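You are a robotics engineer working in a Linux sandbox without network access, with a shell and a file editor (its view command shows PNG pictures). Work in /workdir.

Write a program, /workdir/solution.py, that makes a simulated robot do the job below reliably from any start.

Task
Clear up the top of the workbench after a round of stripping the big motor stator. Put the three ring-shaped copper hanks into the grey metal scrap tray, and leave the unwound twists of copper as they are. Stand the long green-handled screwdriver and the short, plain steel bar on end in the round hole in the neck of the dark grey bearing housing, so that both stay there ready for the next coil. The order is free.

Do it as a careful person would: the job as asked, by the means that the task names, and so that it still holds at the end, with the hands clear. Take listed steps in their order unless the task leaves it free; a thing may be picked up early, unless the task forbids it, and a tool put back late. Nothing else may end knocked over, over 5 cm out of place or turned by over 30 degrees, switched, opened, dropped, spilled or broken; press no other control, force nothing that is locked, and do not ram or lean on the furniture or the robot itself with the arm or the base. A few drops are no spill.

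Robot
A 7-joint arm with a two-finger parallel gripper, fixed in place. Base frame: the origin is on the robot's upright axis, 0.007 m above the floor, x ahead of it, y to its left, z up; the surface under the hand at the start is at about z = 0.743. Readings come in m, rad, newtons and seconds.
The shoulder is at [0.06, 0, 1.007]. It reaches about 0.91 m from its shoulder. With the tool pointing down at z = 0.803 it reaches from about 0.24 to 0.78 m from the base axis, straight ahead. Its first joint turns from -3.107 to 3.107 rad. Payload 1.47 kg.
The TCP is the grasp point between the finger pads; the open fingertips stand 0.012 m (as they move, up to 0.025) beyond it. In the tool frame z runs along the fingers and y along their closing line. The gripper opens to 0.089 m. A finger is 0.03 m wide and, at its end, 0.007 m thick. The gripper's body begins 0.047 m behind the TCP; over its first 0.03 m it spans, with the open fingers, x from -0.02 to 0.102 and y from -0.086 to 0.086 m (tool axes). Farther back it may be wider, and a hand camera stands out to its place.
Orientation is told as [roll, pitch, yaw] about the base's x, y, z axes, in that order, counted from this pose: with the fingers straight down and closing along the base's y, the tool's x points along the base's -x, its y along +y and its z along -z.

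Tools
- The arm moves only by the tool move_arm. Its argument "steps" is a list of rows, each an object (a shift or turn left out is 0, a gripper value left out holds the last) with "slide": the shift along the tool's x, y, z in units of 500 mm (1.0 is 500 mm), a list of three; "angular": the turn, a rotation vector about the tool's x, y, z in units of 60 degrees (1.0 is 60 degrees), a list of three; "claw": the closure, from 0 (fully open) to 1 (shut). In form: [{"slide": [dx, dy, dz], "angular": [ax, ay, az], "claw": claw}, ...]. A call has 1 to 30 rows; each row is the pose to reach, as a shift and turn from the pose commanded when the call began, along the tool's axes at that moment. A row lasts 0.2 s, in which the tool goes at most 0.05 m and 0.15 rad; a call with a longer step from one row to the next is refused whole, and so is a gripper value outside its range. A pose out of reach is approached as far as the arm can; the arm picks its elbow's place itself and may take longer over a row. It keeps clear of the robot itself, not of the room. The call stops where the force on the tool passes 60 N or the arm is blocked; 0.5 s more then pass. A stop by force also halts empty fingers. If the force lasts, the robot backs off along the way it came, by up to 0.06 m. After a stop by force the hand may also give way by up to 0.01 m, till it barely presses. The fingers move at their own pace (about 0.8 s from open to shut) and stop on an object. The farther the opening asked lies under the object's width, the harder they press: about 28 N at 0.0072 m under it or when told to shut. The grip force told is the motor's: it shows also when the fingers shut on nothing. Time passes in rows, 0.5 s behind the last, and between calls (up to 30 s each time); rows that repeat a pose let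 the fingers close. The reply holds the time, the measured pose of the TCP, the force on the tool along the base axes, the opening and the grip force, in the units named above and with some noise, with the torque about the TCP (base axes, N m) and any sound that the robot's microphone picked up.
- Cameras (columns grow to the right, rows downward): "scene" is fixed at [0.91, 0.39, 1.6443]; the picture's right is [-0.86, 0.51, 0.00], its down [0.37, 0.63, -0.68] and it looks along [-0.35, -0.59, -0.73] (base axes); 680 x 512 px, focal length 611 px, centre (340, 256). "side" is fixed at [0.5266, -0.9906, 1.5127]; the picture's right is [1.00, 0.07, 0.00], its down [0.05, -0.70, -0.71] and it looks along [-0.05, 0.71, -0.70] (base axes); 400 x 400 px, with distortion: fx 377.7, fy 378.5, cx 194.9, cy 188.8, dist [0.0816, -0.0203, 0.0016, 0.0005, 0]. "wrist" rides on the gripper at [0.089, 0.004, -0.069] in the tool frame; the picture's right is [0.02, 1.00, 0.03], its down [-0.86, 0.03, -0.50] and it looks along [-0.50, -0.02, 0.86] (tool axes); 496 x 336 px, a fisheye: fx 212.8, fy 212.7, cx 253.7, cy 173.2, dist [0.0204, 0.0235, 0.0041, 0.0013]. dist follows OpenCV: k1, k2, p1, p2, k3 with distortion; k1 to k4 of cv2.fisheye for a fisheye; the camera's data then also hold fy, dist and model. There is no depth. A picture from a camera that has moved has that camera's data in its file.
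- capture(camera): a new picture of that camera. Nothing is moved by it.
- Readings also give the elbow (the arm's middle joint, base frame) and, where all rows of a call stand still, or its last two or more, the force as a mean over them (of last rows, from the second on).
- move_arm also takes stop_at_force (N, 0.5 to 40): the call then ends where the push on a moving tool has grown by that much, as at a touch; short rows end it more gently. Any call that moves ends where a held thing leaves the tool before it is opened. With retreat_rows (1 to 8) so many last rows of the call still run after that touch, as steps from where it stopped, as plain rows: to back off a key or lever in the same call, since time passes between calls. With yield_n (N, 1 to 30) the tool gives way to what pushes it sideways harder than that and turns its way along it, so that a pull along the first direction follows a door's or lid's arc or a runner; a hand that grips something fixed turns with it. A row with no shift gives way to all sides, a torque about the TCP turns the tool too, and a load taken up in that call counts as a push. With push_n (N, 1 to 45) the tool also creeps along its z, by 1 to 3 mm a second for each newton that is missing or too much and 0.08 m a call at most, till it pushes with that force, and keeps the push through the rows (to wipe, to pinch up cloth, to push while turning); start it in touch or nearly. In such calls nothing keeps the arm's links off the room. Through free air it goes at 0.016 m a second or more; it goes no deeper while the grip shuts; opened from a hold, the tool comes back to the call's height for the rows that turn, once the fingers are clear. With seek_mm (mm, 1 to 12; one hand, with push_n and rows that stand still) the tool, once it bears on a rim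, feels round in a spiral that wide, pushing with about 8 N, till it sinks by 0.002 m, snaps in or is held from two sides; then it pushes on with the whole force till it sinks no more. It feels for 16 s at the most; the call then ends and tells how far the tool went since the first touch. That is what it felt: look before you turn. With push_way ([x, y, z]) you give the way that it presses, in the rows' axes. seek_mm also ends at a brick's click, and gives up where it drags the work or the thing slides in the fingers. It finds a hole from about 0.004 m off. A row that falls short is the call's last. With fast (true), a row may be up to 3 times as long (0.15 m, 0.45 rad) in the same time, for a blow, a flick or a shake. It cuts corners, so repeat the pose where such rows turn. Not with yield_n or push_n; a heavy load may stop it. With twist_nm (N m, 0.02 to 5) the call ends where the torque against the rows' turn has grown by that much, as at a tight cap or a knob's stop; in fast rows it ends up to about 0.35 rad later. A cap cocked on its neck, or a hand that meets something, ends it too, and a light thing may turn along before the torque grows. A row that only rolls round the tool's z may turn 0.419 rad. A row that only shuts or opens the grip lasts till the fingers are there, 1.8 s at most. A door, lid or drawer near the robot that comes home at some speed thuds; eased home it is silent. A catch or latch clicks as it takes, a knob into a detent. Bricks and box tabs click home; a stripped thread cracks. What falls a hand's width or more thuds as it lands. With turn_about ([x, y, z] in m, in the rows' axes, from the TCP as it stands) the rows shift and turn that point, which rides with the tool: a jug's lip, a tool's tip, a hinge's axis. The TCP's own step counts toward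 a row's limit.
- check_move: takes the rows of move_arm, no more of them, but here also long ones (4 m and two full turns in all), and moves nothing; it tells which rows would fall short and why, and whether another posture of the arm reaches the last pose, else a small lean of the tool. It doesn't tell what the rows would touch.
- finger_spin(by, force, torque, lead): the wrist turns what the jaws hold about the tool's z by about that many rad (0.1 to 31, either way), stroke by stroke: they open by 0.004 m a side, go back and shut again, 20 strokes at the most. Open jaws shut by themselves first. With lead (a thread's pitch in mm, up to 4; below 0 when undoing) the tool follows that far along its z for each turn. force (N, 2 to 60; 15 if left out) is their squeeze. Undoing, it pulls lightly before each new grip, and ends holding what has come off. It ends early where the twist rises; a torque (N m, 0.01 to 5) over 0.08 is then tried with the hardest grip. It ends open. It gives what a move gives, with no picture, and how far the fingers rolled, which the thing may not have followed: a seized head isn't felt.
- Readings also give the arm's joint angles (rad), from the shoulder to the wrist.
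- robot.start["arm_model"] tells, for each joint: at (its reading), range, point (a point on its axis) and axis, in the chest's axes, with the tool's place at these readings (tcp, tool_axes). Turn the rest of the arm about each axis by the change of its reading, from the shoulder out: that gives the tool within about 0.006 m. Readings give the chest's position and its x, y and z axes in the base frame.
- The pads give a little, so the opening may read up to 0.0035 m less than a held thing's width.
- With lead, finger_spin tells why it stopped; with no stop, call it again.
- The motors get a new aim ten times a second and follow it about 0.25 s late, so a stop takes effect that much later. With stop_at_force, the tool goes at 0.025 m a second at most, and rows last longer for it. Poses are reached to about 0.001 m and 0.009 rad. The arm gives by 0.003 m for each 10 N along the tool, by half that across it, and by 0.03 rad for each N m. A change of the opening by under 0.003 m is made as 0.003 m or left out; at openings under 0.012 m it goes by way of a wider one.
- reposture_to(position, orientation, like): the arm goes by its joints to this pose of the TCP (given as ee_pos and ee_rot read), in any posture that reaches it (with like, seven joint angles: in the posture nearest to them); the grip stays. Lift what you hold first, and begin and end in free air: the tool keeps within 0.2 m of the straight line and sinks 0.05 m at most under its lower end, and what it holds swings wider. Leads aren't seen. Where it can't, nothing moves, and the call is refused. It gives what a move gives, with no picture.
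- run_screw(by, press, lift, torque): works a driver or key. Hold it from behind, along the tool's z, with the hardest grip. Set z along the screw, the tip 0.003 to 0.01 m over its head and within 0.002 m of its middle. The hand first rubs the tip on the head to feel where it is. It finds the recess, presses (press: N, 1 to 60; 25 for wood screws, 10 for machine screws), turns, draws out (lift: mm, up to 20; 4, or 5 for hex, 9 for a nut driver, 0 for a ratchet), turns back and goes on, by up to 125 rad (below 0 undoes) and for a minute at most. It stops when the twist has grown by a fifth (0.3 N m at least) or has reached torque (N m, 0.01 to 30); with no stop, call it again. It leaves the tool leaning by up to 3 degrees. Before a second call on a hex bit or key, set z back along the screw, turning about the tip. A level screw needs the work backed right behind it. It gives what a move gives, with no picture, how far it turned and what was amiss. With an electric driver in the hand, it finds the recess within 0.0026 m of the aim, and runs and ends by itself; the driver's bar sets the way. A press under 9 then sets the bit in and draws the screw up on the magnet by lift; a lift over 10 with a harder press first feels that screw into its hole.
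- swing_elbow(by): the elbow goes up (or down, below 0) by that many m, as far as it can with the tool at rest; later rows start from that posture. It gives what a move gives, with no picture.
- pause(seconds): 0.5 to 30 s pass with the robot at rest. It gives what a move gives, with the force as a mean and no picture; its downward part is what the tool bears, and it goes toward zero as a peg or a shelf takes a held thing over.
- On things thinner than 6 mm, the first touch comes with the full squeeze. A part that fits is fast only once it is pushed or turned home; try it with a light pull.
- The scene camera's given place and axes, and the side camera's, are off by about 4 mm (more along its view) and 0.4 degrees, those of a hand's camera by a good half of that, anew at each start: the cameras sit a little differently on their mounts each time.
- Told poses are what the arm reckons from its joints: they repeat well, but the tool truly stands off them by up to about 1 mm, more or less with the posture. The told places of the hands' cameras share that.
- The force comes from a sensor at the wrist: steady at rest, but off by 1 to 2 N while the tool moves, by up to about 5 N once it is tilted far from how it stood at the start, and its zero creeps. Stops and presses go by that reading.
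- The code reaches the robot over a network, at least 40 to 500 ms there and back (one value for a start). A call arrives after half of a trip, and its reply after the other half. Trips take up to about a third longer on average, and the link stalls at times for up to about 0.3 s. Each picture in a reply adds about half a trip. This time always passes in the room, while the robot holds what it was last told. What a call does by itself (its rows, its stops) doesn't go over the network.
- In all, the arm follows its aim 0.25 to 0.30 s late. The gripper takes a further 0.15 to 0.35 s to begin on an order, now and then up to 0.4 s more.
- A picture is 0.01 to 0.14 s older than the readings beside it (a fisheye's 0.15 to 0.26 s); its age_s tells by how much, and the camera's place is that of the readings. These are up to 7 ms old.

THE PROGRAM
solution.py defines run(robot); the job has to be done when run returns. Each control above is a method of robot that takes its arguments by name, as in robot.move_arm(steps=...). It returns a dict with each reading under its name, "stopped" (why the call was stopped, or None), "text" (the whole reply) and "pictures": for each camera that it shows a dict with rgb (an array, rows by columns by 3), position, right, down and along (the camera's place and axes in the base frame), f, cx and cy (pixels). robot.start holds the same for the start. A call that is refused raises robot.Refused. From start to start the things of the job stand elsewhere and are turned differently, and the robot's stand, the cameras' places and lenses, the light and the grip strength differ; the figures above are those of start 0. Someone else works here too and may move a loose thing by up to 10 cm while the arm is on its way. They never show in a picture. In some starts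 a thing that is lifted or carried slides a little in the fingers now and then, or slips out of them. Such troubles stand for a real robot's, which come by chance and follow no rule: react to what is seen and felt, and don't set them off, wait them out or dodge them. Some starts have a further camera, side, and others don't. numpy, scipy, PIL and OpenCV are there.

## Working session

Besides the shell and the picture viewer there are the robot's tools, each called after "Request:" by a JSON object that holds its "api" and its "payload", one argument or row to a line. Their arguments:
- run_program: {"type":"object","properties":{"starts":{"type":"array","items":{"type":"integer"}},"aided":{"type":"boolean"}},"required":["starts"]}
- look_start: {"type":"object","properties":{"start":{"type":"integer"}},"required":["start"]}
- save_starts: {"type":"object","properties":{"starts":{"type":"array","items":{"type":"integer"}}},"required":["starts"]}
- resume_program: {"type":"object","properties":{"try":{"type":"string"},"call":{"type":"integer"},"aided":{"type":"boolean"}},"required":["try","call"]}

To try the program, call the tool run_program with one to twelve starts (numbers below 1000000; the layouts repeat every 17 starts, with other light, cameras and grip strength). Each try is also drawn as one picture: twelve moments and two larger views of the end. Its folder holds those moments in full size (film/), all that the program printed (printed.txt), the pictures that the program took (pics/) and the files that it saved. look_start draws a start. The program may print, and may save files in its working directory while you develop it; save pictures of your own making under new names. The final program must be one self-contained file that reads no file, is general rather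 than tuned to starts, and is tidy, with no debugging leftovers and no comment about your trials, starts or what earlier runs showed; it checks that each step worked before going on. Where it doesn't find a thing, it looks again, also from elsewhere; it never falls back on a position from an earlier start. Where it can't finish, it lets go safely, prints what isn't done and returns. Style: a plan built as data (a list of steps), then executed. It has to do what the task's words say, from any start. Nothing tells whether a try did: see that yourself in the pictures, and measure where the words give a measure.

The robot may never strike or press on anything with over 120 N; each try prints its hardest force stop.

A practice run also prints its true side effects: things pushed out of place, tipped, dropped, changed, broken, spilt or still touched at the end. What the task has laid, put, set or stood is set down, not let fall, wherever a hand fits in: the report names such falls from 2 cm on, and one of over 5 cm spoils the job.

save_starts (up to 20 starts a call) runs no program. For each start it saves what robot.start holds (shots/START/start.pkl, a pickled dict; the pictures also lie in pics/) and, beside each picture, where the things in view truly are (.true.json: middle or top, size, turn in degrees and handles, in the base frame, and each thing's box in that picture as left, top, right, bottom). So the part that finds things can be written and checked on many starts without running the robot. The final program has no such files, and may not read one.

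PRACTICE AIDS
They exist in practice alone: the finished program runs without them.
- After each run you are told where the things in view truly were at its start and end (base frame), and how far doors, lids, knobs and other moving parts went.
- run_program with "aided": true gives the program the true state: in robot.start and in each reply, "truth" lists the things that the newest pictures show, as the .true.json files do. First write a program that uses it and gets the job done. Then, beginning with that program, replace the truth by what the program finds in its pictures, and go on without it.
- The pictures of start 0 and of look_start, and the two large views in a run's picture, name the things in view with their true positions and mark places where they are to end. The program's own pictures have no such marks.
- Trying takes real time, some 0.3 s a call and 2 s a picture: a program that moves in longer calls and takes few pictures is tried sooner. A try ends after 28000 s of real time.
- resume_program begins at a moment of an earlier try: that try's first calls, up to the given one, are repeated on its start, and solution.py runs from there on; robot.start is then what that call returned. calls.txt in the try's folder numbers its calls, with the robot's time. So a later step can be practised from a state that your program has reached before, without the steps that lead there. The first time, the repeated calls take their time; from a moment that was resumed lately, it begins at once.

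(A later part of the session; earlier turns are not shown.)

```bash
cd /workdir/dev; cat m9_job.py m9z_run.py; cat dbg.py f1.py lg.sh ed.py
```

```text
# ---------------------------------------------------------------- the work

class Job:
    def __init__(self, robot):
        self.arm = Arm(robot)
        self.world = World(self.arm.kinematics.shoulder)
        self.planner = Planner(self.arm, self.world)
        self.held, self.grasp, self.balks = None, None, 0
        self.fumbled, self.laid = [], []
        pictures = robot.start["pictures"]
        self.fixed_cameras = [camera for camera in pictures if camera != "wrist"]
        self.views = [self.view_of(picture) for picture in pictures.values()]
        wrist = self.view_of(pictures["wrist"])
        self.mount = (wrist.position - self.arm.pos) @ self.arm.rot, wrist.axes @ self.arm.rot
        self.middle = None

    # ---- moving and looking

    @property
    def load(self):
        """The held thing's spheres in the tool frame."""
        if not self.arm.gripping:
            return NOTHING
        return placed(self.held.body, -self.grasp.pos @ self.grasp.rot, self.grasp.rot.T)

    def on_bench(self, point):
        return np.array([*point[:2], self.world.top])

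    def travel(self, pos, rot, posture):
        self.arm.glide(self.planner.route(posture, self.load), pos, rot)
        if self.arm.reading["elbow"][2] < self.arm.kinematics.forward(posture[None])[2][0, 3, 2] - 0.02:
            self.arm.raise_elbow()

    def view_of(self, picture):
        return View(picture, placed(np.vstack([hand_spheres(self.arm.width), self.load]), *self.arm.measured()))

    def snap(self, camera="wrist"):
        self.views = self.views[-3:] + [self.view_of(self.arm.picture(camera))]
        return self.views[-1]

    def look(self, target, distance, used, slant=0.0):
        self.travel(*self.planner.viewpoint(self.mount, target, distance, slant, self.load, used))
        view = self.snap()
        used.append(view.position)
        return view

    def sightings(self, shape, view, middle, half, lenience=0.0):
        """Things of a shape in a view. The bar has no green handle, and the lever points toward the work."""
        found = detect(shape, view, self.on_bench(middle), half)
        if shape is BAR:
            line = np.linspace([-0.14, 0, BAR_RADIUS], [0.14, 0, BAR_RADIUS], 40)[None]
            found = [bar for bar in found if (view.sample(line @ bar.rot.T + bar.pos) @ REDDER < -0.3).sum() < 2]
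        if shape is LEVER:
            found = [fit(replace(lever, yaw=lever.yaw + np.pi * (lever.rot[:, 0] @ (self.middle - lever.pos) < 0)), view)
                     for lever in found]
        return [thing for thing in found if thing.score > shape.needed - lenience]

    def keep_up(self, view):
        """Follow the loose things in a view that are no longer where they were."""
        for old in [thing for shape in (HOUSING, DRIVER, BAR, HANK) for thing in self.world.all(shape)]:
            if old.seen_in(view) < 0.9 or old.distance(view.position) > 0.35 or self.world.in_tray(old):
                continue
            others = [thing for thing in self.world.all(old.shape) if thing is not old]
            found = [thing for thing in self.sightings(old.shape, view, old.pos, 0.12)
                     if all(thing.distance(other.pos) > 0.03 for other in others)]
            if found and found[0].distance(old.pos) > 0.015:
                self.world.forget([old])
                self.world.enter(found[0])

    def searches(self):
        """Sets of views to search in: the latest ones, the fixed cameras, then the wrist's from along the bench."""
        yield list(self.views)
        yield [self.snap(camera) for camera in self.fixed_cameras]
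        across = np.cross(UP, unit((self.middle - self.world.shoulder) * [1, 1, 0]))
        for side in (0, -0.25, 0.25):
            with suppress(NoWay):
                yield [self.look(self.middle + side * across, 0.38, [])]

    def leads(self, shape, wanted):
        """Places to look for a thing: where it was, then what wider and wider searches turn up."""
        yield from sorted(filter(wanted, self.world.all(shape)), key=lambda thing: thing.distance(self.arm.pos))
        for views in self.searches():
            found = [thing for view in views for thing in self.sightings(shape, view, self.middle, 0.5, 0.12)
                     if wanted(thing)]
            for _ in range(2):
                if found:
                    lead = max(found, key=lambda thing: thing.score)
                    found = [thing for thing in found if thing.distance(lead.pos) > 0.1]
                    yield lead

    def confirm(self, lead, wanted, used):
        """The thing at or near a lead, from a picture aimed at it; None if there is none."""
        shape = lead.shape
        for _ in range(3):
            view = self.look(lead.pos + shape.points[:, 2].mean() * UP, VIEW_DISTANCE[shape], used)
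            found = list(filter(wanted, self.sightings(shape, view, lead.pos, 0.15)))
            if shape is HANK:
                found.sort(key=lambda thing: thing.distance(lead.pos))
                self.world.forget([lead])
            if not found:
                break
            self.keep_up(view)
            self.world.enter(found[0])
            if found[0].distance(lead.pos) < 0.05:
                return found[0]
            lead, used = found[0], []
        return None

    def locate(self, shape, wanted=lambda thing: True):
        used = []
        for lead in self.leads(shape, wanted):
            with suppress(NoWay):
                if thing := self.confirm(lead, wanted, used):
                    return thing
        raise Trouble(f"the {shape.name} wasn't found")

    # ---- the bench

    def find_hanks(self):
        """A first idea of where the work lies, from any camera; the wrist looks round if none shows it."""
        start = self.arm.joints
        for swing in (0, 0.4, -0.4, 0.8, -0.8):
            if swing:
                postures = np.linspace(self.arm.joints, start + swing * np.eye(7)[0], 12)
                self.arm.glide(postures, *(part[0] for part in self.arm.kinematics.forward(postures[-1:])[:2]))
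                self.views = [self.snap(camera) for camera in ("wrist", *self.fixed_cameras)]
            found = [self.sightings(HANK, view, self.world.shoulder + [0.3, 0, 0], 0.8)[:HANKS] for view in self.views]
            hanks = max(found, key=lambda hanks: sum(hank.score for hank in hanks))
            if len(hanks) > 1:
                return hanks
        raise Trouble("no hanks were found")

    def feel_bench(self):
        """Find the work and touch the bench inside a hank to learn its height."""
        if self.middle is None:
            for hank in self.find_hanks():
                self.world.enter(hank)
            self.middle = np.mean([hank.pos for hank in self.world.all(HANK)], 0)
        self.arm.open_to(0.014)
        self.arm.raise_elbow()
        view = self.look(self.middle, 0.38, [])
        for shape in (HOUSING, DRIVER, BAR, HANK):
            for thing in self.sightings(shape, view, self.middle, 0.4)[:HANKS if shape is HANK else 1]:
                self.world.enter(thing)
        hank = self.locate(HANK)
        sites = [(0, 0, way, 0) for way in np.arange(6) * np.pi / 6]
        grasps, postures = self.planner.picks(hank, pinches(sites, [(0, 0), (0.2, 1), (0.4, 2)], [(0, 0)], 0.014), 0.014)
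        index, posture = self.planner.cheapest(
            grasps.cost, lambda i: (self.planner.effort(self.arm.joints, postures[i]), postures[i]))
        self.approach(hank, grasps[index], posture)
        level = self.arm.pos[2] - HOVER - 0.001
        touched = self.arm.shift(-UP * (HOVER + 0.03), 0.002, 3)
        rise = self.arm.pos[2] - level
        self.arm.shift(UP * HOVER)
        if not touched or rise > 0.02:
            raise Trouble("the bench wasn't felt where it should be")
        self.world.top += rise
        self.world.things = [replace(thing, pos=self.on_bench(thing.pos)) for thing in self.world.things]
        self.middle = self.on_bench(self.middle)

    # ---- taking and letting go

    def approach(self, thing, grasp, posture):
        """Hover over a grasp and make sure that the thing is still there."""
        pos, rot = grasp.tool(thing.pos, thing.rot)
        self.travel(pos + HOVER * UP, rot, posture)
        view = self.snap()
        again, seen = fit(thing, view), thing.seen_in(view)
        if seen > 0.25 and (again.score < 0.35 * seen or abs((again.pos - thing.pos) @ rot[:, 1]) > 0.012):
            raise Trouble(f"the {thing.shape.name} isn't where it was")

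    def take(self, thing, goals):
        """Pick a thing up by a grasp that also suits one of the goals."""
        handling = HANDLING[thing.shape]
        grasps, postures = self.planner.picks(thing, grasps_on(thing), handling.opening)
        for place in self.fumbled:
            grasps.cost += np.linalg.norm(grasps.tool(thing.pos, thing.rot)[0] - place, axis=1) < 0.012
        index = self.planner.transfer(grasps, postures, goals, handling.opening)[0]
        self.arm.open_to(handling.opening)
        self.approach(thing, grasps[index], postures[index])
        place = self.arm.pos - HOVER * UP
        rise = self.arm.lower(HOVER, 0.006, 3)
        self.arm.shift(0.0012 * UP)
        if rise < handling.widths[1]:
            self.arm.open_to(0)
        if not (rise < handling.widths[1] and handling.widths[0] < self.arm.width < handling.widths[1]):
            self.fumbled.append(place)
            self.arm.open_to(handling.opening)
            self.arm.shift(place + HOVER * UP - self.arm.pos)
            raise Trouble(f"the fingers didn't close on the {thing.shape.name}")
        self.held, self.arm.gripping = thing, True
        self.grasp = replace(grasps[index], pos=grasps.pos[index] + (self.arm.pos - place) * UP)
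        self.world.forget([thing])
        self.arm.shift(HOVER * UP, 0.008)

    def carry(self, goals):
        opening = HANDLING[self.held.shape].opening
        self.travel(*self.planner.transfer(self.grasp[None], self.arm.joints[None], goals, opening)[1:])

    def held_place(self):
        rot = self.arm.rot @ self.grasp.rot.T
        return replace(self.held, pos=self.on_bench(self.arm.pos - rot @ self.grasp.pos), yaw=bearing(rot[:, 0]))

    def let_go(self, rise):
        """Note where the held thing lies now, open and rise."""
        self.world.things.append(self.held_place())
        opening, self.held = HANDLING[self.held.shape].opening, None
        self.arm.open_to(opening)
        self.arm.shift(rise * UP, 0.01)

    def put_back(self):
        """Lay the held thing down where it came from, or else right below the hand."""
        with suppress(NoWay):
            self.carry(bench_goals(self.held))
        self.arm.lower(self.world.heights(placed(self.load, self.arm.pos, self.arm.rot)).min(), 0.03, 4)
        self.let_go(HOVER)

    def recover(self, patience=1):
        """Take a thing that has slipped out to lie under the hand, and put back one that keeps failing to go in."""
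        self.balks = self.balks + 1 if self.arm.gripping else 0
        if self.balks > patience:
            self.balks = 0
            self.put_back()
        elif self.held and not self.arm.gripping:
            self.let_go(0.03)

    # ---- hanks

    def unstowed(self, hank):
        return not self.world.in_tray(hank) or all(hank.distance(place) > 0.03 for place in self.laid)

    def stow_hank(self, count):
        if self.arm.gripping:
            self.locate(TRAY)
        else:
            hank = self.locate(HANK, self.unstowed)
            self.take(hank, tray_goals(self.world, hank, HANKS - count))
        self.carry(tray_goals(self.world, self.held, HANKS - count))
        tray, above = self.world.one(TRAY), self.arm.pos[2]
        lying = list(filter(self.world.in_tray, self.world.all(HANK)))
        met_wall = False
        for nudges in range(4):
            rise = self.arm.lower(TRAY_HEIGHT + 0.017, 0.012, 4)
            on_wall, middle = rise > HANK_HEIGHT + 0.01, self.held_place().pos
            if not on_wall and (rise < 0.01 or not lying or met_wall or nudges > 1):
                self.laid.append(middle)
                return self.let_go(above - self.arm.pos[2])
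            met_wall = met_wall or on_wall
            way = tray.pos - middle if on_wall else middle - min(lying, key=lambda hank: hank.distance(middle)).pos
            self.arm.shift((above - self.arm.pos[2]) * UP, 0.01)
            self.arm.shift(0.012 * unit(way))
        raise Trouble("the hank didn't go down into the tray")

    def hanks_stowed(self, count):
        """Look whether so many hanks lie in the tray where they were laid."""
        expected = list(filter(self.world.in_tray, self.world.all(HANK)))
        tray, view = self.locate(TRAY), self.views[-1]
        seen = [hank for hank in (fit(hank, view) for hank in expected) if hank.score > 0.42]
        seen += [hank for hank in self.sightings(HANK, view, tray.pos, 0.2)
                 if self.world.in_tray(hank) and all(hank.distance(other.pos) > 0.03 for other in seen)]
        self.world.forget(expected)
        self.world.things += seen
        return sum(not self.unstowed(hank) for hank in seen) >= count

    # ---- rods

    def stand_rod(self, shape):
        self.locate(HOUSING)
        if not self.arm.gripping:
            rod = self.locate(shape)
            self.world.standing.pop(shape, None)
            self.take(rod, bore_goals(self.world, rod))
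        bore = self.world.one(HOUSING).pos
        self.carry(bore_goals(self.world, self.held))
        ends = (np.outer((0.5, -0.5), [HANDLING[shape].length, 0, 0]) - self.grasp.pos) @ self.grasp.rot
        probe = Probe(self.arm, min(ends, key=lambda end: self.arm.rot[2] @ end), bore)
        try:
            if shape is DRIVER:
                probe.seat_blade()
            else:
                probe.seat_bar(self.world.standing.get(DRIVER, bore[None])[-1, :3] - bore)
        except Trouble:
            probe.withdraw()
            raise
        self.held = None
        self.arm.open_to(0.02)
        self.arm.open_to(0.045)
        ways = bearing(probe.ahead) + np.linspace(-1, 1, 40) * (1 if shape is DRIVER else np.pi)
        self.world.standing[shape] = rod_spheres(shape, *resting_poses(shape, bore, ways))
        self.arm.shift(-RETREAT * probe.ahead, 0.006)

    def rod_stands(self, shape):
        """Look whether the rod rises out of the bore, and note how it leans. The bar shows only from the side."""
        bore, used, standing = self.world.one(HOUSING).pos, [], self.world.standing
        for slant in (0.7, 0.7, 0.7) if shape is BAR else (0, 0.4, 0.7):
            view = self.look(bore + 0.15 * UP, 0.28, used, slant)
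            view.hide(np.vstack([NOTHING] + [standing[rod] for rod in standing if rod is not shape]))
            score, spheres = standing_rod(shape, view, bore)
            if score > 0.55:
                standing[shape] = spheres
                return True
        return False

    def clear_hand(self):
        self.travel(*self.planner.viewpoint(self.mount, self.middle, 0.38, 0, self.load, []))


# ---------------------------------------------------------------- the plan

@dataclass(frozen=True)
class Step:
    """What is to be brought about and how. The act raises Trouble where it goes wrong; the check looks at its result."""
    aim: str
    act: Callable
    args: tuple = ()
    check: Callable = None
    attempts: int = 6
    check_first: bool = False


def hank_step(count):
    return Step(f"{count} of {HANKS} hanks in the tray", Job.stow_hank, (count,), Job.hanks_stowed)


def rod_step(shape):
    return Step(f"the {shape.name} standing in the housing", Job.stand_rod, (shape,), Job.rod_stands)


GOALS = [hank_step(HANKS), rod_step(DRIVER), rod_step(BAR)]
PLAN = [
    Step("the bench found", Job.feel_bench),
    *[Step(f"the {shape.name} found", Job.locate, (shape,), attempts=2) for shape in (LEVER, HOUSING, DRIVER, BAR, TRAY)],
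    *[hank_step(count) for count in range(1, HANKS)],
    *GOALS,
    *[replace(goal, check_first=True) for goal in GOALS],
    Step("the hand clear", Job.clear_hand, attempts=2),
]


def execute(job, step, errors):
    """Try a step until its result is seen; if it never is, lay down what the hand holds."""
    for attempt in range(step.attempts):
        try:
            job.recover()
            if attempt or not step.check_first:
                step.act(job, *step.args)
            if step.check is None or step.check(job, *step.args):
                return True
            print(f"{step.aim}: not seen")
        except errors as trouble:
            print(f"{step.aim}: {trouble}")
    with suppress(*errors):
        job.recover(patience=0)
    return False


def run(robot):
    job, reached = Job(robot), {}
    for step in PLAN:
        reached[step.aim] = execute(job, step, (Trouble, robot.Refused))
        if job.middle is None:
            break
    missing = [step.aim for step in (*GOALS, PLAN[-1]) if not reached.get(step.aim)]
    print("Not done: " + "; ".join(missing) if missing else "All done.")


# ---- development logging (not part of the final program)
import pickle, time, functools
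np.set_printoptions(precision=3, suppress=True, linewidth=200)
LOG = open('log.txt', 'w'); PICS = []; G = {}
def log(*a): print('%6.1f %5.1f' % (G['job'].arm.reading['time_s'] if 'job' in G else 0, time.process_time()), *a, file=LOG, flush=True)
def brief(x):
    if isinstance(x, Thing): return '<%s %s %.0f %s %.2f>' % (x.shape.name, x.pos, np.degrees(x.yaw), x.size, x.score)
    if isinstance(x, Shape): return x.name
    if isinstance(x, (list, tuple)): return '[' + ' '.join(map(brief, x[:4])) + ']'
    if isinstance(x, np.ndarray): return str(x) if x.size < 8 else '..'
    if isinstance(x, (float, np.floating)): return '%.4f' % x
    if isinstance(x, (int, bool, str, np.bool_, np.integer)) or x is None: return str(x)
    return '.'
def traced(cls, *names):
    for name in names:
        def make(f, name=name):
            @functools.wraps(f)
            def g(self, *a, **k):
                try: r = f(self, *a, **k)
                except Exception as e: log(name, brief(a), 'RAISED', repr(e)); raise
                log(name, brief(a), '->', brief(r), *(['tip', self.tip, self.arm.reading['ft_force']] if cls is Probe else [])); return r
            return g
        setattr(cls, name, make(getattr(cls, name)))
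traced(Job, 'sightings', 'confirm', 'take', 'put_back'); traced(Probe, 'sound', 'sidle'); traced(Arm, 'lower', 'pivot', 'raise_elbow')
_init = Job.__init__
def _i(self, robot): _init(self, robot); G['job'] = self
Job.__init__ = _i
_travel = Job.travel
def _t(self, pos, rot, posture):
    _travel(self, pos, rot, posture); log('travel', pos, 'z', rot[:, 2], 'q', posture, 'dq %.2f' % np.abs(posture - self.arm.joints).max())
Job.travel = _t
_open = Arm.open_to
def _o(self, w): _open(self, w); log('open_to', w, self.width, self.reading['ft_force'], self.reading.get('sound') or '')
Arm.open_to = _o
_pic = Arm.picture
def _p(self, camera):
    p = _pic(self, camera); j = G['job']; truth = G.get('truth') or []
    PICS.append(dict(cam=camera, pic=p, o={x: self.reading[x] for x in ('ee_pos', 'ee_rot', 'width')}, load=j.load, truth=truth, top=j.world.top, step=G.get('step'),
                     things=[(t.shape.name, t.pos, t.yaw, t.size) for t in j.world.things]))
    log('PICTURE', len(PICS) - 1, camera); return p
Arm.picture = _p
_follow = Arm.follow
TRACK = []
def _f(self, positions, rotations, force=None):
    j = G['job']; TRACK.append((np.array(positions), np.array(rotations), self.width, j.load, force, G.get('step'), self.reading['time_s'], self.joints, angle_between(self.measured()[1], self.rot)))
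    if FAULT and self.gripping and G.get('carrying') and RND.random() < FAULT.get(j.held.shape.name, 0) and G.setdefault('faults', 0) < 3 and G.get('faulted') != G['step']:
        n = int(RND.uniform(*FAULT['range']) * len(positions)) + 1; _follow(self, positions[:n], rotations[:n]); G['faults'] += 1; G['faulted'] = G['step']
        log('!! INJECTED', n, len(positions), self.pos); self.open_to(0.07); self.open_to(0); raise Trouble('injected slip')
    return _follow(self, positions, rotations, force)
Arm.follow = _f
_carry = Job.carry
def _c(self, goals):
    G['carrying'] = True
    try: _carry(self, goals)
    finally: G['carrying'] = False
Job.carry = _c
FAULT = {}; RND = np.random.default_rng()
_sr = standing_rod
def standing_rod(shape, *a):
    r = _sr(shape, *a); d = unit(r[1][-1, :3] - r[1][0, :3]); log('standing', shape.name, '%.2f' % r[0], 'way %.0f lean %.0f' % (np.degrees(bearing(d)), np.degrees(np.arccos(d[2])))); return r
_ex = execute
def execute(job, step, *a):
    G['step'] = step.aim; log('==== STEP', step.aim); r = _ex(job, step, *a); log('==== END', r); return r
_run = run
def run(robot):
    class Spy:
        def __getattr__(s, n): return getattr(robot, n)
        def capture(s, **k):
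            o = robot.capture(**k); G['truth'] = o.get('truth'); return o
        def move_arm(s, **k):
            o = robot.move_arm(**k)
            if o.get('sound') or (o['stopped'] and 'as was asked' not in o['stopped']): log('!!', o.get('sound'), o['stopped'])
            return o
    spy = Spy()
    if not robot.start.get('pictures'):
        print('resumed', list(robot.start))
        spy.start = dict(robot.start); spy.start.update(robot.pause(seconds=1))
        spy.start['pictures'] = {c: robot.capture(camera=c)['pictures'][c] for c in ('scene', 'wrist')}
    try: _run(spy)
    finally: pickle.dump(TRACK, open('track.pkl', 'wb')); pickle.dump(PICS, open('log.pkl', 'wb')); print('t=%.0f pics=%d cpu=%.0f top=%.4f' % (G['job'].arm.reading['time_s'], len(PICS), time.process_time(), G['job'].world.top))
FAULT = {'hank': 0.8, 'range': (0.25, 0.75)}
# usage: lg.sh run 'from regex' 'to regex' [extra grep -v]
sed -n "/$2/,/$3/p" /workdir/runs/$1/log.txt | sed -E 's/ +0\.7[3-6][0-9]? *\] (-?[0-9]+ \[)/] \1/g; s/  +/ /g' | grep -v -E "${4:-xxxx}" | cut -c1-${W:-210}
def sub(f,a,b):
    f='/workdir/dev/'+f; s=open(f).read(); assert s.count(a)==1,(f,a,s.count(a)); open(f,'w').write(s.replace(a,b))
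def between(f,a,b,new):
    f='/workdir/dev/'+f; s=open(f).read(); assert s.count(a)==1,(f,a,s.count(a)); i=s.index(a); j=s.index(b,i+len(a)) if b else len(s); open(f,'w').write(s[:i]+new+s[j:])
```

```bash
cd /workdir/dev; cat ../runs/025_start24/printed.txt | cut -c1-250; sh lg.sh 025_start24 'STEP 1 of' 'STEP the screwdriver st' 'sightings|PICTURE' | head -150
```

```text
1 of 3 hanks in the tray: injected slip
2 of 3 hanks in the tray: injected slip
2 of 3 hanks in the tray: stopped in row 3: the held thing left the tool; the commanded pose is now the measured one
2 of 3 hanks in the tray: it has left the fingers
2 of 3 hanks in the tray: the fingers didn't close on the hank
2 of 3 hanks in the tray: the fingers didn't close on the hank
2 of 3 hanks in the tray: the fingers didn't close on the hank
3 of 3 hanks in the tray: the arm fell short of its pose
3 of 3 hanks in the tray: stopped in row 4: the force on the tool passed its limit at 60 N (the readings are from after the stop); the commanded pose is now the measured one
3 of 3 hanks in the tray: the fingers didn't close on the hank
3 of 3 hanks in the tray: the arm fell short of its pose
3 of 3 hanks in the tray: stopped in row 6: the force on the tool passed its limit at 60 N (the readings are from after the stop); the commanded pose is now the measured one
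3 of 3 hanks in the tray: the fingers didn't close on the hank
3 of 3 hanks in the tray: not seen
3 of 3 hanks in the tray: injected slip
3 of 3 hanks in the tray: not seen
3 of 3 hanks in the tray: not seen
the steel bar standing in the housing: the arm fell short of its pose
the steel bar standing in the housing: the arm fell short of its pose
the steel bar standing in the housing: the arm fell short of its pose
the steel bar standing in the housing: the arm fell short of its pose
the steel bar standing in the housing: the arm fell short of its pose
the steel bar standing in the housing: the arm fell short of its pose
the hand clear: the arm fell short of its pose
the hand clear: the arm fell short of its pose
Not done: the steel bar standing in the housing; the hand clear
t=646 pics=57 cpu=32 top=0.7537
 53.6 8.4 ==== STEP 1 of 3 hanks in the tray
 57.1 8.4 travel [0.296 0.362 0.921] z [-0.142 0.168 -0.975] q [ 0.897 -0.099 0.001 2.309 0.278 0.906 -1.624] dq 0.28
 58.2 8.7 confirm [<hank [0.242 0.412] 174 [0.961 0.999] 0.94> . [[0.24 0.411 1.005]]] -> <hank [0.242 0.41] 174 [0.942 1.018] 0.89>
 60.9 9.3 open_to 0.054 0.0535 [-0.4, 0.2, 0.5] 
 62.9 9.3 travel [0.197 0.39 0.839] z [ 0.153 -0.127 -0.98 ] q [ 1.31 0.074 -0.001 2.345 -0.249 0.823 -0.961] dq 0.50
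 70.0 9.3 lower [0.0600 0.0060 3] -> -0.0016
 72.5 9.3 open_to 0 0.0227 [-0.3, 0.1, 3.6] 
 74.7 9.3 take [<hank [0.242 0.41] 174 [0.942 1.018] 0.89> .] -> None
 76.5 9.6 !! INJECTED 4 11 [0.217 0.445 0.858]
 78.3 9.6 open_to 0.07 0.0705 [-0.4, 0.4, 0.4] 
 80.2 9.6 open_to 0 0.0 [-0.6, 0.6, 0.3] 
 82.0 9.6 open_to 0.054 0.054 [-0.1, 0.4, 0.2] 
 86.0 9.7 travel [0.275 0.386 0.921] z [-0.016 0.226 -0.974] q [ 1.013 -0.154 0.001 2.407 0.205 0.713 -0.857] dq 0.37
 87.1 9.8 confirm [<hank [0.262 0.459] 167 [0.942 1.018] 0.89> . [[0.259 0.459 1.004]]] -> <hank [0.262 0.416] 154 [0.949 0.994] 0.85>
 88.9 10.3 open_to 0.054 0.054 [-0.4, 0.5, 0.3] 
 94.2 10.3 travel [0.226 0.398 0.839] z [ 0.149 -0.131 -0.98 ] q [ 1.252 0.122 -0.001 2.285 -0.25 0.83 2.15 ] dq 0.53
 101.2 10.4 lower [0.0600 0.0060 3] -> -0.0022
 104.5 10.4 open_to 0 0.022 [-1.4, 1.0, 4.3] 
 106.7 10.4 take [<hank [0.262 0.416] 154 [0.949 0.994] 0.85> .] -> None
 109.8 10.6 travel [0.247 0.584 0.851] z [ 0.154 -0.125 -0.98 ] q [ 1.324 0.663 -0.001 1.434 -0.199 1.137 2.096] dq 0.44
 115.7 10.6 lower [0.0680 0.0120 4] -> 0.0007
 117.4 10.6 open_to 0.054 0.054 [-0.2, 0.0, 0.1] 
 122.7 10.7 travel [0.213 0.612 1.05 ] z [ 0.205 0.115 -0.972] q [ 1.39 0.419 -0.001 1.3 -0.19 1.274 0.867] dq 0.66
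 123.8 10.9 confirm [<scrap tray [0.277 0.656] 96 [0.95 1.04] 0.64> . [[0.274 0.656 1.134]]] -> <scrap tray [0.274 0.657] 96 [0.965 1.045] 0.67>
 123.8 11.0 ==== END True
 123.8 11.0 ==== STEP 2 of 3 hanks in the tray
 128.1 11.1 travel [0.219 0.326 0.921] z [ 0.107 -0.188 -0.976] q [ 1.214 -0.198 -0.001 2.372 -0.186 1.115 2.327] dq 0.50
 129.2 11.2 confirm [<hank [0.26 0.265] 97 [0.994 0.995] 0.86> . [[0.262 0.263 1.005]]] -> <hank [0.258 0.268] 96 [0.996 0.995] 0.84>
 131.1 11.7 open_to 0.054 0.054 [-0.4, 0.3, 0.7] 
 133.1 11.8 travel [0.222 0.267 0.839] z [ 0.02 -0.198 -0.98 ] q [ 1.09 -0.188 -0. 2.623 -0.142 0.879 2.66 ] dq 0.48
 140.2 11.8 lower [0.0600 0.0060 3] -> -0.0018
 142.8 11.8 open_to 0 0.0192 [-0.1, -0.8, 5.3] 
 145.1 11.8 take [<hank [0.258 0.268] 96 [0.996 0.995] 0.84> .] -> None
 149.4 12.1 !! INJECTED 17 33 [0.232 0.496 0.88 ]
 151.2 12.1 open_to 0.07 0.0695 [-0.5, 0.2, 0.0] 
 153.3 12.1 open_to 0 0.0 [-0.6, 0.4, 0.1] 
 155.1 12.1 open_to 0.054 0.054 [-0.7, 0.3, 0.0] 
 159.1 12.1 travel [0.169 0.49 0.92 ] z [ 0.204 0.117 -0.972] q [ 1.415 0.061 -0.001 2.158 -0.261 0.789 1.013] dq 0.64
 160.2 12.4 confirm [<hank [0.232 0.534] 174 [0.996 0.995] 0.84> . [[0.23 0.533 1.005]]] -> <hank [0.228 0.538] 5 [0.983 1. ] 0.99>
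 162.1 12.9 open_to 0.054 0.054 [-0.1, 0.0, 0.5] 
 168.9 12.9 raise_elbow [] -> None
 168.9 12.9 travel [0.235 0.503 0.839] z [-0.198 -0.018 -0.98 ] q [ 1.171 0.422 0.001 1.854 0.213 0.971 -2.189] dq 0.45
 175.8 12.9 lower [0.0600 0.0060 3] -> 0.0019
 178.7 12.9 open_to 0 0.0225 [-0.6, -2.8, 4.3] 
 178.7 12.9 !! None stopped in row 3: the held thing left the tool; the commanded pose is now the measured one
 180.2 12.9 take [<hank [0.228 0.538] 5 [0.983 1. ] 0.99> .] RAISED Trouble('stopped in row 3: the held thing left the tool; the commanded pose is now the measured one')
 184.7 13.0 travel [0.295 0.584 1.05 ] z [-0.045 0.23 -0.972] q [ 1.139 0.375 0.001 1.374 0.147 1.203 -0.726] dq 0.27
 185.8 13.1 confirm [<scrap tray [0.274 0.657] 96 [0.965 1.045] 0.67> . [[0.271 0.658 1.135]]] -> None
 185.8 14.3 !! None stopped in row 11: the held thing left the tool; the commanded pose is now the measured one
 189.9 14.3 confirm [<scrap tray [0.255 0.656] 96 [0.963 0.881] 0.40> . [[0.271 0.658 1.135]]] RAISED Trouble('it has left the fingers')
 191.8 14.3 open_to 0.054 0.0535 [-0.2, 0.1, 0.2] 
 195.7 14.4 travel [0.274 0.548 0.921] z [-0.041 0.222 -0.974] q [ 1.159 0.307 0.001 1.842 0.175 0.81 -0.789] dq 0.29
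 199.8 14.5 travel [0.314 0.509 0.92 ] z [ 0.115 0.199 -0.973] q [ 1.112 0.223 -0. 1.975 -0.023 0.712 0.079] dq 0.13
 200.9 14.7 confirm [<hank [0.253 0.62] -42 [0.983 1. ] 0.99> . [[0.249 0.619 1.004]]] -> <hank [0.345 0.577] 113 [1.012 0.983] 0.92>
 202.7 15.2 open_to 0.054 0.0535 [-0.4, 0.0, 0.3] 
 208.0 15.2 travel [0.366 0.521 0.839] z [ 0.182 0.079 -0.98 ] q [ 1.072 0.488 -0.001 1.813 -0.192 0.691 -2.341] dq 0.39
 210.9 15.2 lower [0.0600 0.0060 3] -> 0.0491
 212.8 15.2 open_to 0.054 0.0535 [0.0, 0.2, 0.0] 
 213.6 15.2 take [<hank [0.345 0.577] 113 [1.012 0.983] 0.92> .] RAISED Trouble("the fingers didn't close on the hank")
 216.1 15.3 travel [0.387 0.561 0.932] z [-0.022 0.077 -0.997] q [ 1.024 0.614 0. 1.3 0.064 1.174 -1.944] dq 0.39
 217.2 15.5 confirm [<hank [0.345 0.577] 113 [1.012 0.983] 0.92> . [[0.298 0.571 1. ]]] -> <hank [0.348 0.579] 114 [1.008 1.002] 0.87>
 219.2 16.0 open_to 0.054 0.0535 [0.0, 0.2, 0.1] 
 222.7 16.1 travel [0.388 0.569 0.839] z [-0.034 0.196 -0.98 ] q [ 1.011 0.659 0.001 1.53 0.182 0.811 -0.846] dq 0.22
 227.2 16.2 lower [0.0600 0.0060 3] -> 0.0193
 230.1 16.2 open_to 0 0.0 [-2.4, -0.5, 4.8] 
 232.4 16.2 open_to 0.054 0.054 [-0.3, 0.5, -0.3] 
 233.6 16.2 take [<hank [0.348 0.579] 114 [1.008 1.002] 0.87> .] RAISED Trouble("the fingers didn't close on the hank")
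 236.1 16.2 travel [0.315 0.511 0.92 ] z [ 0.115 0.199 -0.973] q [ 1.112 0.228 -0. 1.968 -0.023 0.714 0.079] dq 0.07
 237.2 16.4 confirm [<hank [0.348 0.579] 114 [1.008 1.002] 0.87> . [[0.35 0.577 1.005]]] -> <hank [0.348 0.574] 121 [0.997 1.011] 0.90>
 239.1 16.9 open_to 0.054 0.054 [-0.2, 0.3, 0.2] 
 243.6 16.9 travel [0.367 0.52 0.839] z [-0.198 0.01 -0.98 ] q [ 0.977 0.66 0.001 1.471 0.19 1.122 -2.203] dq 0.39
 245.9 17.0 lower [0.0600 0.0060 3] -> 0.0603
 247.8 17.0 open_to 0.054 0.054 [-5.7, 0.5, 1.0] 
 248.7 17.0 take [<hank [0.348 0.574] 121 [0.997 1.011] 0.90> .] RAISED Trouble("the fingers didn't close on the hank")
 248.7 17.0 ==== END False
 248.7 17.0 ==== STEP 3 of 3 hanks in the tray
 250.6 17.1 travel [0.39 0.558 0.932] z [-0.022 0.077 -0.997] q [ 1.018 0.608 0. 1.31 0.064 1.17 -1.945] dq 0.35
 251.7 17.3 confirm [<hank [0.348 0.574] 121 [0.997 1.011] 0.90> . [[0.303 0.567 1. ]]] -> <hank [0.351 0.575] 122 [1.024 1.008] 0.84>
 253.7 17.9 open_to 0.054 0.054 [0.1, 0.2, 0.4] 
 258.0 18.0 take [<hank [0.351 0.575] 122 [1.024 1.008] 0.84> .] RAISED Trouble('the arm fell short of its pose')
 259.9 18.0 travel [0.361 0.5 0.921] z [-0.004 0.226 -0.974] q [ 0.991 0.291 0.001 1.864 0.177 0.803 -0.791] dq 0.21
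 261.0 18.2 confirm [<hank [0.351 0.575] 122 [1.024 1.008] 0.84> . [[0.349 0.574 1.005]]] -> <hank [0.348 0.574] 123 [1.008 0.992] 0.90>
 262.9 18.7 open_to 0.054 0.054 [0.1, 0.1, 0.1] 
 262.9 18.8 !! None stopped in row 4: the force on the tool passed its limit at 60 N (the readings are from after the stop); the commanded pose is now the measured one
 264.1 18.8 take [<hank [0.348 0.574] 123 [1.008 0.992] 0.90> .] RAISED Trouble('stopped in row 4: the force on the tool passed its limit at 60 N (the readings are from after the stop); the commanded pose is no
 265.7 18.8 travel [0.358 0.5 0.921] z [-0.005 0.226 -0.974] q [ 0.994 0.287 0.001 1.871 0.177 0.802 -0.792] dq 0.21
 266.8 19.0 confirm [<hank [0.348 0.574] 123 [1.008 0.992] 0.90> . [[0.345 0.574 1.005]]] -> <hank [0.349 0.574] 120 [1.003 1.007] 0.91>
 268.6 19.5 open_to 0.054 0.054 [0.4, 0.0, 0.2] 
 272.1 19.5 travel [0.367 0.52 0.839] z [-0.198 0.013 -0.98 ] q [ 0.976 0.66 0.001 1.472 0.191 1.119 -2.194] dq 0.43
 274.4 19.6 lower [0.0600 0.0060 3] -> 0.0587
 276.3 19.6 open_to 0.054 0.054 [0.2, 0.0, 0.4] 
 277.2 19.6 take [<hank [0.349 0.574] 120 [1.003 1.007] 0.91> .] RAISED Trouble("the fingers didn't close on the hank")
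 279.1 19.6 travel [0.39 0.559 0.932] z [-0.022 0.077 -0.997] q [ 1.017 0.611 0. 1.305 0.064 1.172 -1.945] dq 0.39
 280.2 19.9 confirm [<hank [0.349 0.574] 120 [1.003 1.007] 0.91> . [[0.302 0.569 1.001]]] -> <hank [0.351 0.574] 122 [1.023 0.993] 0.85>
 282.1 20.4 open_to 0.054 0.054 [-0.2, 0.2, 0.0] 
 286.3 20.5 take [<hank [0.351 0.574] 122 [1.023 0.993] 0.85> .] RAISED Trouble('the arm fell short of its pose')
 286.3 20.6 !! None stopped in row 6: the force on the tool passed its limit at 60 N (the readings are from after the stop); the commanded pose is now the measured one
 288.0 20.6 confirm [<hank [0.351 0.574] 122 [1.023 0.993] 0.85> . []] RAISED Trouble('stopped in row 6: the force on the tool passed its limit at 60 N (the readings are from after the stop); the commanded pose
 289.5 20.6 travel [0.36 0.5 0.921] z [-0.004 0.226 -0.974] q [ 0.991 0.291 0.001 1.865 0.177 0.803 -0.792] dq 0.28
 290.6 20.7 confirm [<hank [0.351 0.574] 122 [1.023 0.993] 0.85> . [[0.35 0.576 1.004]]] -> <hank [0.349 0.573] 119 [1.021 0.985] 0.91>
 292.5 21.3 open_to 0.054 0.054 [0.2, 0.3, 0.0] 
 296.0 21.3 travel [0.367 0.517 0.839] z [-0.197 0.022 -0.98 ] q [ 0.974 0.644 0.001 1.499 0.198 1.1 -2.152] dq 0.48
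 298.5 21.3 lower [0.0600 0.0060 3] -> 0.0598
 300.4 21.4 open_to 0.054 0.054 [-5.5, 1.1, 0.9] 
 301.3 21.4 take [<hank [0.349 0.573] 119 [1.021 0.985] 0.91> .] RAISED Trouble("the fingers didn't close on the hank")
 301.3 21.4 ==== END False
 301.3 21.4 ==== STEP the screwdriver standing in the housing
```

```bash
cd /workdir/dev; ls ../runs/025_start24; cat rl.py an.py | head -80
```

```text
calls.txt
film
film.png
log.pkl
log.txt
pics
printed.txt
solution.py
track.pkl
import pickle,glob,json,sys
for f in ['m0_head','m1_kin','m2_body','m3_arm','m4_cam','m5_shapes','m6_find','m7_world','m8_plan','m8b_probe','m9_job']: exec(compile(open(f'/workdir/dev/{f}.py').read(),f,'exec'))
np.set_printoptions(precision=3,suppress=True,linewidth=200)
NAMES={'hank':'tied copper hank','steel bar':'steel bar','screwdriver':'flat screwdriver','bearing housing':'bearing housing','scrap tray':'copper scrap tray','press lever':'press lever'}
def runlog(name): return pickle.load(open(f'/workdir/runs/{name}/log.pkl','rb'))
def view(e):
    o=e['o'];R=Rotation.from_euler('xyz',o['ee_rot']).as_matrix()@TOOL_AT_ZERO
    v=View(e['pic'],placed(np.vstack([hand_spheres(o['width']),e['load']]),np.array(o['ee_pos']),R)); v.rgb=e['pic']['rgb']; return v
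def truths(e,name): return [t for t in e['truth'] if t['name']==name]
def cen(t): return np.array(t.get('centre',t.get('top')))
def rgbat(v,P): return cv2.remap(np.ascontiguousarray(v.rgb[...,::-1]),v.project(P).astype(np.float32),None,cv2.INTER_LINEAR)
def gray(x,lo,hi): return cv2.cvtColor((np.clip(np.nan_to_num((x-lo)/(hi-lo)),0,1)*255).astype(np.uint8),cv2.COLOR_GRAY2BGR)
def heat(x,lo,hi): return cv2.applyColorMap(gray(x,lo,hi),cv2.COLORMAP_TURBO)*np.isfinite(x)[...,None].astype(np.uint8)
def tile(I,n,name='/workdir/pics/v.png'):
    I=list(I)+[np.zeros_like(I[0])]*(-len(I)%n); cv2.imwrite(name,np.vstack([np.hstack(I[i:i+n]) for i in range(0,len(I),n)]))
def dots(im,view,P,col=(0,255,255),k=1):
    for x,y in view.project(P): cv2.circle(im,(int(round((x+.5)*k-.5)),int(round((y+.5)*k-.5))),1 if k>1 else 0,col,-1)
def draw(im,view,thing,col=(0,255,255),k=1): dots(im,view,(thing.shape.points*[*thing.size,1])@thing.rot.T+thing.pos,col,k)
def bgr(v,k=1): return cv2.resize(np.ascontiguousarray(v.rgb[...,::-1]),None,fx=k,fy=k,interpolation=cv2.INTER_CUBIC)
def runs(pat): return sorted(p.split('/')[-2] for p in glob.glob(f'/workdir/runs/{pat}/log.pkl'))
from rl import *
import functools
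SH={s.name:s for s in (HANK,BAR,DRIVER,HOUSING,TRAY,LEVER)}
rlog=functools.lru_cache(None)(runlog)
@functools.lru_cache(40)
def vw(r,i): return view(rlog(r)[i])
def th(x): return Thing(SH[x['n']],x['pos'],x['yaw'],x['size'],x['score'])
def votes(t,v,reach=.003):
    P=((t.shape.points*[*t.size,1])@t.rot.T+t.pos)[None];N=reach*t.shape.normals@t.rot.T
    return np.tanh(((v.sample(P-N)-v.sample(P+N))*t.shape.contrast).sum(2))[0]
def D(n): return pickle.load(open(f'/tmp/det_{n}.pkl','rb'))
def patch(x,hx,hy,step,h):
    t=th(x);a,b=np.meshgrid(np.arange(-hx,hx,step),np.arange(hy,-hy,-step));P=np.dstack([a,b,0*a+h])@t.rot.T+t.pos
    return rgbat(vw(x['r'],x['i']),P),vw(x['r'],x['i']).sample(P)
def pc(a): return np.percentile(a,[0,2,10,50,90,98,100]).round(2) if len(a) else None
```

View /workdir/runs/025_start24/film.png

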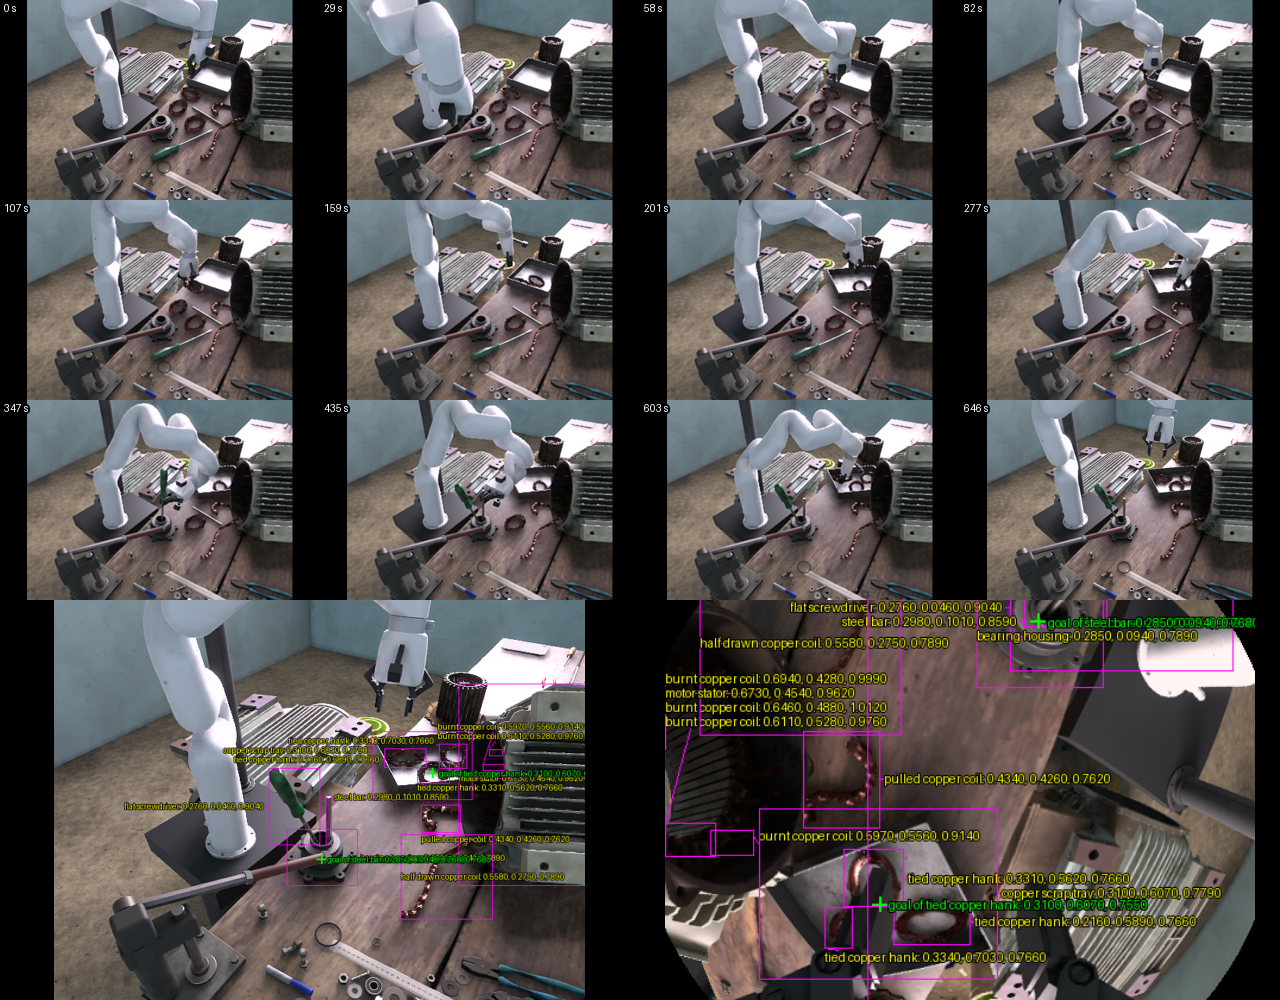

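```bash
cd /workdir/dev; cat ../runs/025_start27/printed.txt | cut -c1-250 | uniq -c; sh lg.sh 025_start27 'STEP the screwdriver st' 'STEP 3 of 3' 'sightings|PICTURE' | head -60; cat ../runs/025_start31/printed.txt | cut -c1-250 | uniq -c
```

```text
      1 1 of 3 hanks in the tray: injected slip
      1 2 of 3 hanks in the tray: it has left the fingers
      1 2 of 3 hanks in the tray: injected slip
      1 3 of 3 hanks in the tray: injected slip
      1 3 of 3 hanks in the tray: it has left the fingers
      6 the screwdriver standing in the housing: the arm fell short of its pose
      6 the steel bar standing in the housing: the arm fell short of its pose
      6 3 of 3 hanks in the tray: the arm fell short of its pose
      6 the screwdriver standing in the housing: the arm fell short of its pose
      6 the steel bar standing in the housing: the arm fell short of its pose
      2 the hand clear: the arm fell short of its pose
      1 Not done: 3 of 3 hanks in the tray; the screwdriver standing in the housing; the steel bar standing in the housing; the hand clear
      1 t=489 pics=37 cpu=28 top=0.7463
 316.9 20.1 ==== STEP the screwdriver standing in the housing
 321.7 20.1 travel [ 0.624 -0.07 0.953] z [ 0.261 0.217 -0.94 ] q [-0.21 0.193 0.002 1.92 0.365 0.842 -1.079] dq 0.05
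 322.8 20.1 confirm [<bearing housing [ 0.678 -0.038] 0 [1. 1.] 0.87> . [[ 0.676 -0.036 1.044]]] -> <bearing housing [ 0.675 -0.035] 0 [1. 1.] 0.88>
 325.2 20.2 travel [ 0.753 -0.046 0.937] z [ 0.346 0.038 -0.938] q [-0.083 0.551 0.001 1.49 0.096 0.753 -0.159] dq 0.16
 326.3 20.8 confirm [<screwdriver [ 0.816 -0.05] 67 [1.015 1. ] 0.95> . [[ 0.814 -0.052 1.029]]] -> <screwdriver [ 0.815 -0.047] 67 [1.013 1. ] 0.94>
 329.0 21.2 open_to 0.034 0.0339 [0.1, -0.5, 0.3] 
 332.3 21.2 travel [ 0.815 -0.04 0.836] z [ 0.183 -0.077 -0.98 ] q [-0.033 1.105 -0.001 0.767 -0.08 1.084 -1.175] dq 0.04
 339.7 21.3 lower [0.0600 0.0060 3] -> -0.0015
 342.1 21.3 open_to 0 0.0081 [-0.1, -0.4, 0.3] 
 344.3 21.3 take [<screwdriver [ 0.815 -0.047] 67 [1.013 1. ] 0.94> .] -> None
 350.7 22.2 travel [ 0.68 -0.006 0.998] z [-0.062 -0.998 -0. ] q [ 0.409 1.017 -0.007 1.01 -1.347 1.984 -1.069] dq 0.57
 362.4 22.3 sound [] -> 0.0060 tip [ 0. -0.001 0.006] [1.1, -1.3, -0.7]
 366.8 22.3 sidle [[ 0.025 -0.002 0. ]] -> True tip [ 0.01 -0. 0.027] [1.1, -0.5, -1.1]
 373.0 22.3 sidle [[-0.025 0.002 0. ]] -> True tip [-0.014 0.001 0.027] [1.0, -0.4, -0.9]
 376.2 22.3 sound [] -> 0.0137 tip [-0.011 0.001 0.014] [1.5, -0.3, 1.2]
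 379.7 22.3 sidle [[-0.002 0. 0.027]] -> False tip [-0.002 0. 0.019] [1.1, -0.5, -1.1]
 381.2 22.3 sound [-0.0113] -> 0.0138 tip [-0.003 0. 0.014] [0.4, 0.3, 0.7]
 384.7 22.3 sidle [[-0.002 -0.007 0.027]] -> True tip [-0.002 -0.007 0.019] [1.2, 0.2, -1.5]
 387.8 22.3 sound [-0.0113] -> -0.0005 tip [-0.001 -0.007 -0. ] [1.3, 0.1, 0.7]
 390.4 22.3 pivot [[ 0.674 -0.042 0.747] [ 0.22 -0.014 0. ] 1.8000] -> True
 391.8 22.3 open_to 0.02 0.0196 [1.4, -0.4, 0.7] 
 393.4 22.3 open_to 0.045 0.0445 [1.3, -0.3, 0.8] 
 402.2 22.4 confirm [<bearing housing [ 0.675 -0.035] 0 [1. 1.] 0.88> . []] RAISED Trouble('the arm fell short of its pose')
 403.8 22.5 confirm [<bearing housing [ 0.675 -0.035] 0 [1. 1.] 0.88> . []] RAISED Trouble('the arm fell short of its pose')
 405.5 22.6 confirm [<bearing housing [ 0.675 -0.035] 0 [1. 1.] 0.88> . []] RAISED Trouble('the arm fell short of its pose')
 407.2 22.6 confirm [<bearing housing [ 0.675 -0.035] 0 [1. 1.] 0.88> . []] RAISED Trouble('the arm fell short of its pose')
 408.9 22.7 confirm [<bearing housing [ 0.675 -0.035] 0 [1. 1.] 0.88> . []] RAISED Trouble('the arm fell short of its pose')
 408.9 22.7 ==== END False
 408.9 22.7 ==== STEP the steel bar standing in the housing
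 410.5 22.8 confirm [<bearing housing [ 0.675 -0.035] 0 [1. 1.] 0.88> . []] RAISED Trouble('the arm fell short of its pose')
 412.2 22.8 confirm [<bearing housing [ 0.675 -0.035] 0 [1. 1.] 0.88> . []] RAISED Trouble('the arm fell short of its pose')
 414.0 22.9 confirm [<bearing housing [ 0.675 -0.035] 0 [1. 1.] 0.88> . []] RAISED Trouble('the arm fell short of its pose')
 415.7 22.9 confirm [<bearing housing [ 0.675 -0.035] 0 [1. 1.] 0.88> . []] RAISED Trouble('the arm fell short of its pose')
 417.4 23.0 confirm [<bearing housing [ 0.675 -0.035] 0 [1. 1.] 0.88> . []] RAISED Trouble('the arm fell short of its pose')
 419.1 23.1 confirm [<bearing housing [ 0.675 -0.035] 0 [1. 1.] 0.88> . []] RAISED Trouble('the arm fell short of its pose')
 419.1 23.1 ==== END False
 419.1 23.1 ==== STEP 3 of 3 hanks in the tray
 451.0 27.4 ==== STEP the screwdriver standing in the housing
 456.5 27.6 confirm [<bearing housing [ 0.675 -0.035] 0 [1. 1.] 0.88> . []] RAISED Trouble('the arm fell short of its pose')
 458.2 27.6 confirm [<bearing housing [ 0.675 -0.035] 0 [1. 1.] 0.88> . []] RAISED Trouble('the arm fell short of its pose')
 459.9 27.7 confirm [<bearing housing [ 0.675 -0.035] 0 [1. 1.] 0.88> . []] RAISED Trouble('the arm fell short of its pose')
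 461.6 27.8 confirm [<bearing housing [ 0.675 -0.035] 0 [1. 1.] 0.88> . []] RAISED Trouble('the arm fell short of its pose')
 463.2 27.8 confirm [<bearing housing [ 0.675 -0.035] 0 [1. 1.] 0.88> . []] RAISED Trouble('the arm fell short of its pose')
 463.2 27.8 ==== END False
 463.2 27.8 ==== STEP the steel bar standing in the housing
 474.2 27.9 confirm [<bearing housing [ 0.675 -0.035] 0 [1. 1.] 0.88> . []] RAISED Trouble('the arm fell short of its pose')
 476.4 28.0 confirm [<bearing housing [ 0.675 -0.035] 0 [1. 1.] 0.88> . []] RAISED Trouble('the arm fell short of its pose')
 478.7 28.1 confirm [<bearing housing [ 0.675 -0.035] 0 [1. 1.] 0.88> . []] RAISED Trouble('the arm fell short of its pose')
 481.0 28.1 confirm [<bearing housing [ 0.675 -0.035] 0 [1. 1.] 0.88> . []] RAISED Trouble('the arm fell short of its pose')
 483.3 28.2 confirm [<bearing housing [ 0.675 -0.035] 0 [1. 1.] 0.88> . []] RAISED Trouble('the arm fell short of its pose')
 483.3 28.2 ==== END False
 483.3 28.2 ==== STEP the hand clear
 489.0 28.3 ==== END False
      1 1 of 3 hanks in the tray: injected slip
      1 2 of 3 hanks in the tray: injected slip
      1 2 of 3 hanks in the tray: the arm fell short of its pose
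      1 2 of 3 hanks in the tray: no free pose is in reach
      1 2 of 3 hanks in the tray: not seen
      2 2 of 3 hanks in the tray: the hank wasn't found
      1 3 of 3 hanks in the tray: the hank wasn't found
      1 3 of 3 hanks in the tray: stopped in row 10: the force on the tool passed its limit at 60 N (the readings are from after the stop); the commanded pose is now the measured one
      1 3 of 3 hanks in the tray: stopped in row 6: the force on the tool passed its limit at 86 N (the readings are from after the stop); the commanded pose is now the measured one
      1 3 of 3 hanks in the tray: stopped in row 6: the force on the tool passed its limit at 60 N (the readings are from after the stop); the commanded pose is now the measured one
      1 3 of 3 hanks in the tray: stopped in row 4: the force on the tool passed its limit at 74 N (the readings are from after the stop); the commanded pose is now the measured one
      1 3 of 3 hanks in the tray: stopped in row 4: the force on the tool passed its limit at 82 N (the readings are from after the stop); the commanded pose is now the measured one
      1 3 of 3 hanks in the tray: not seen
      5 3 of 3 hanks in the tray: the hank wasn't found
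      1 Not done: 3 of 3 hanks in the tray
      1 t=740 pics=114 cpu=49 top=0.7576
```

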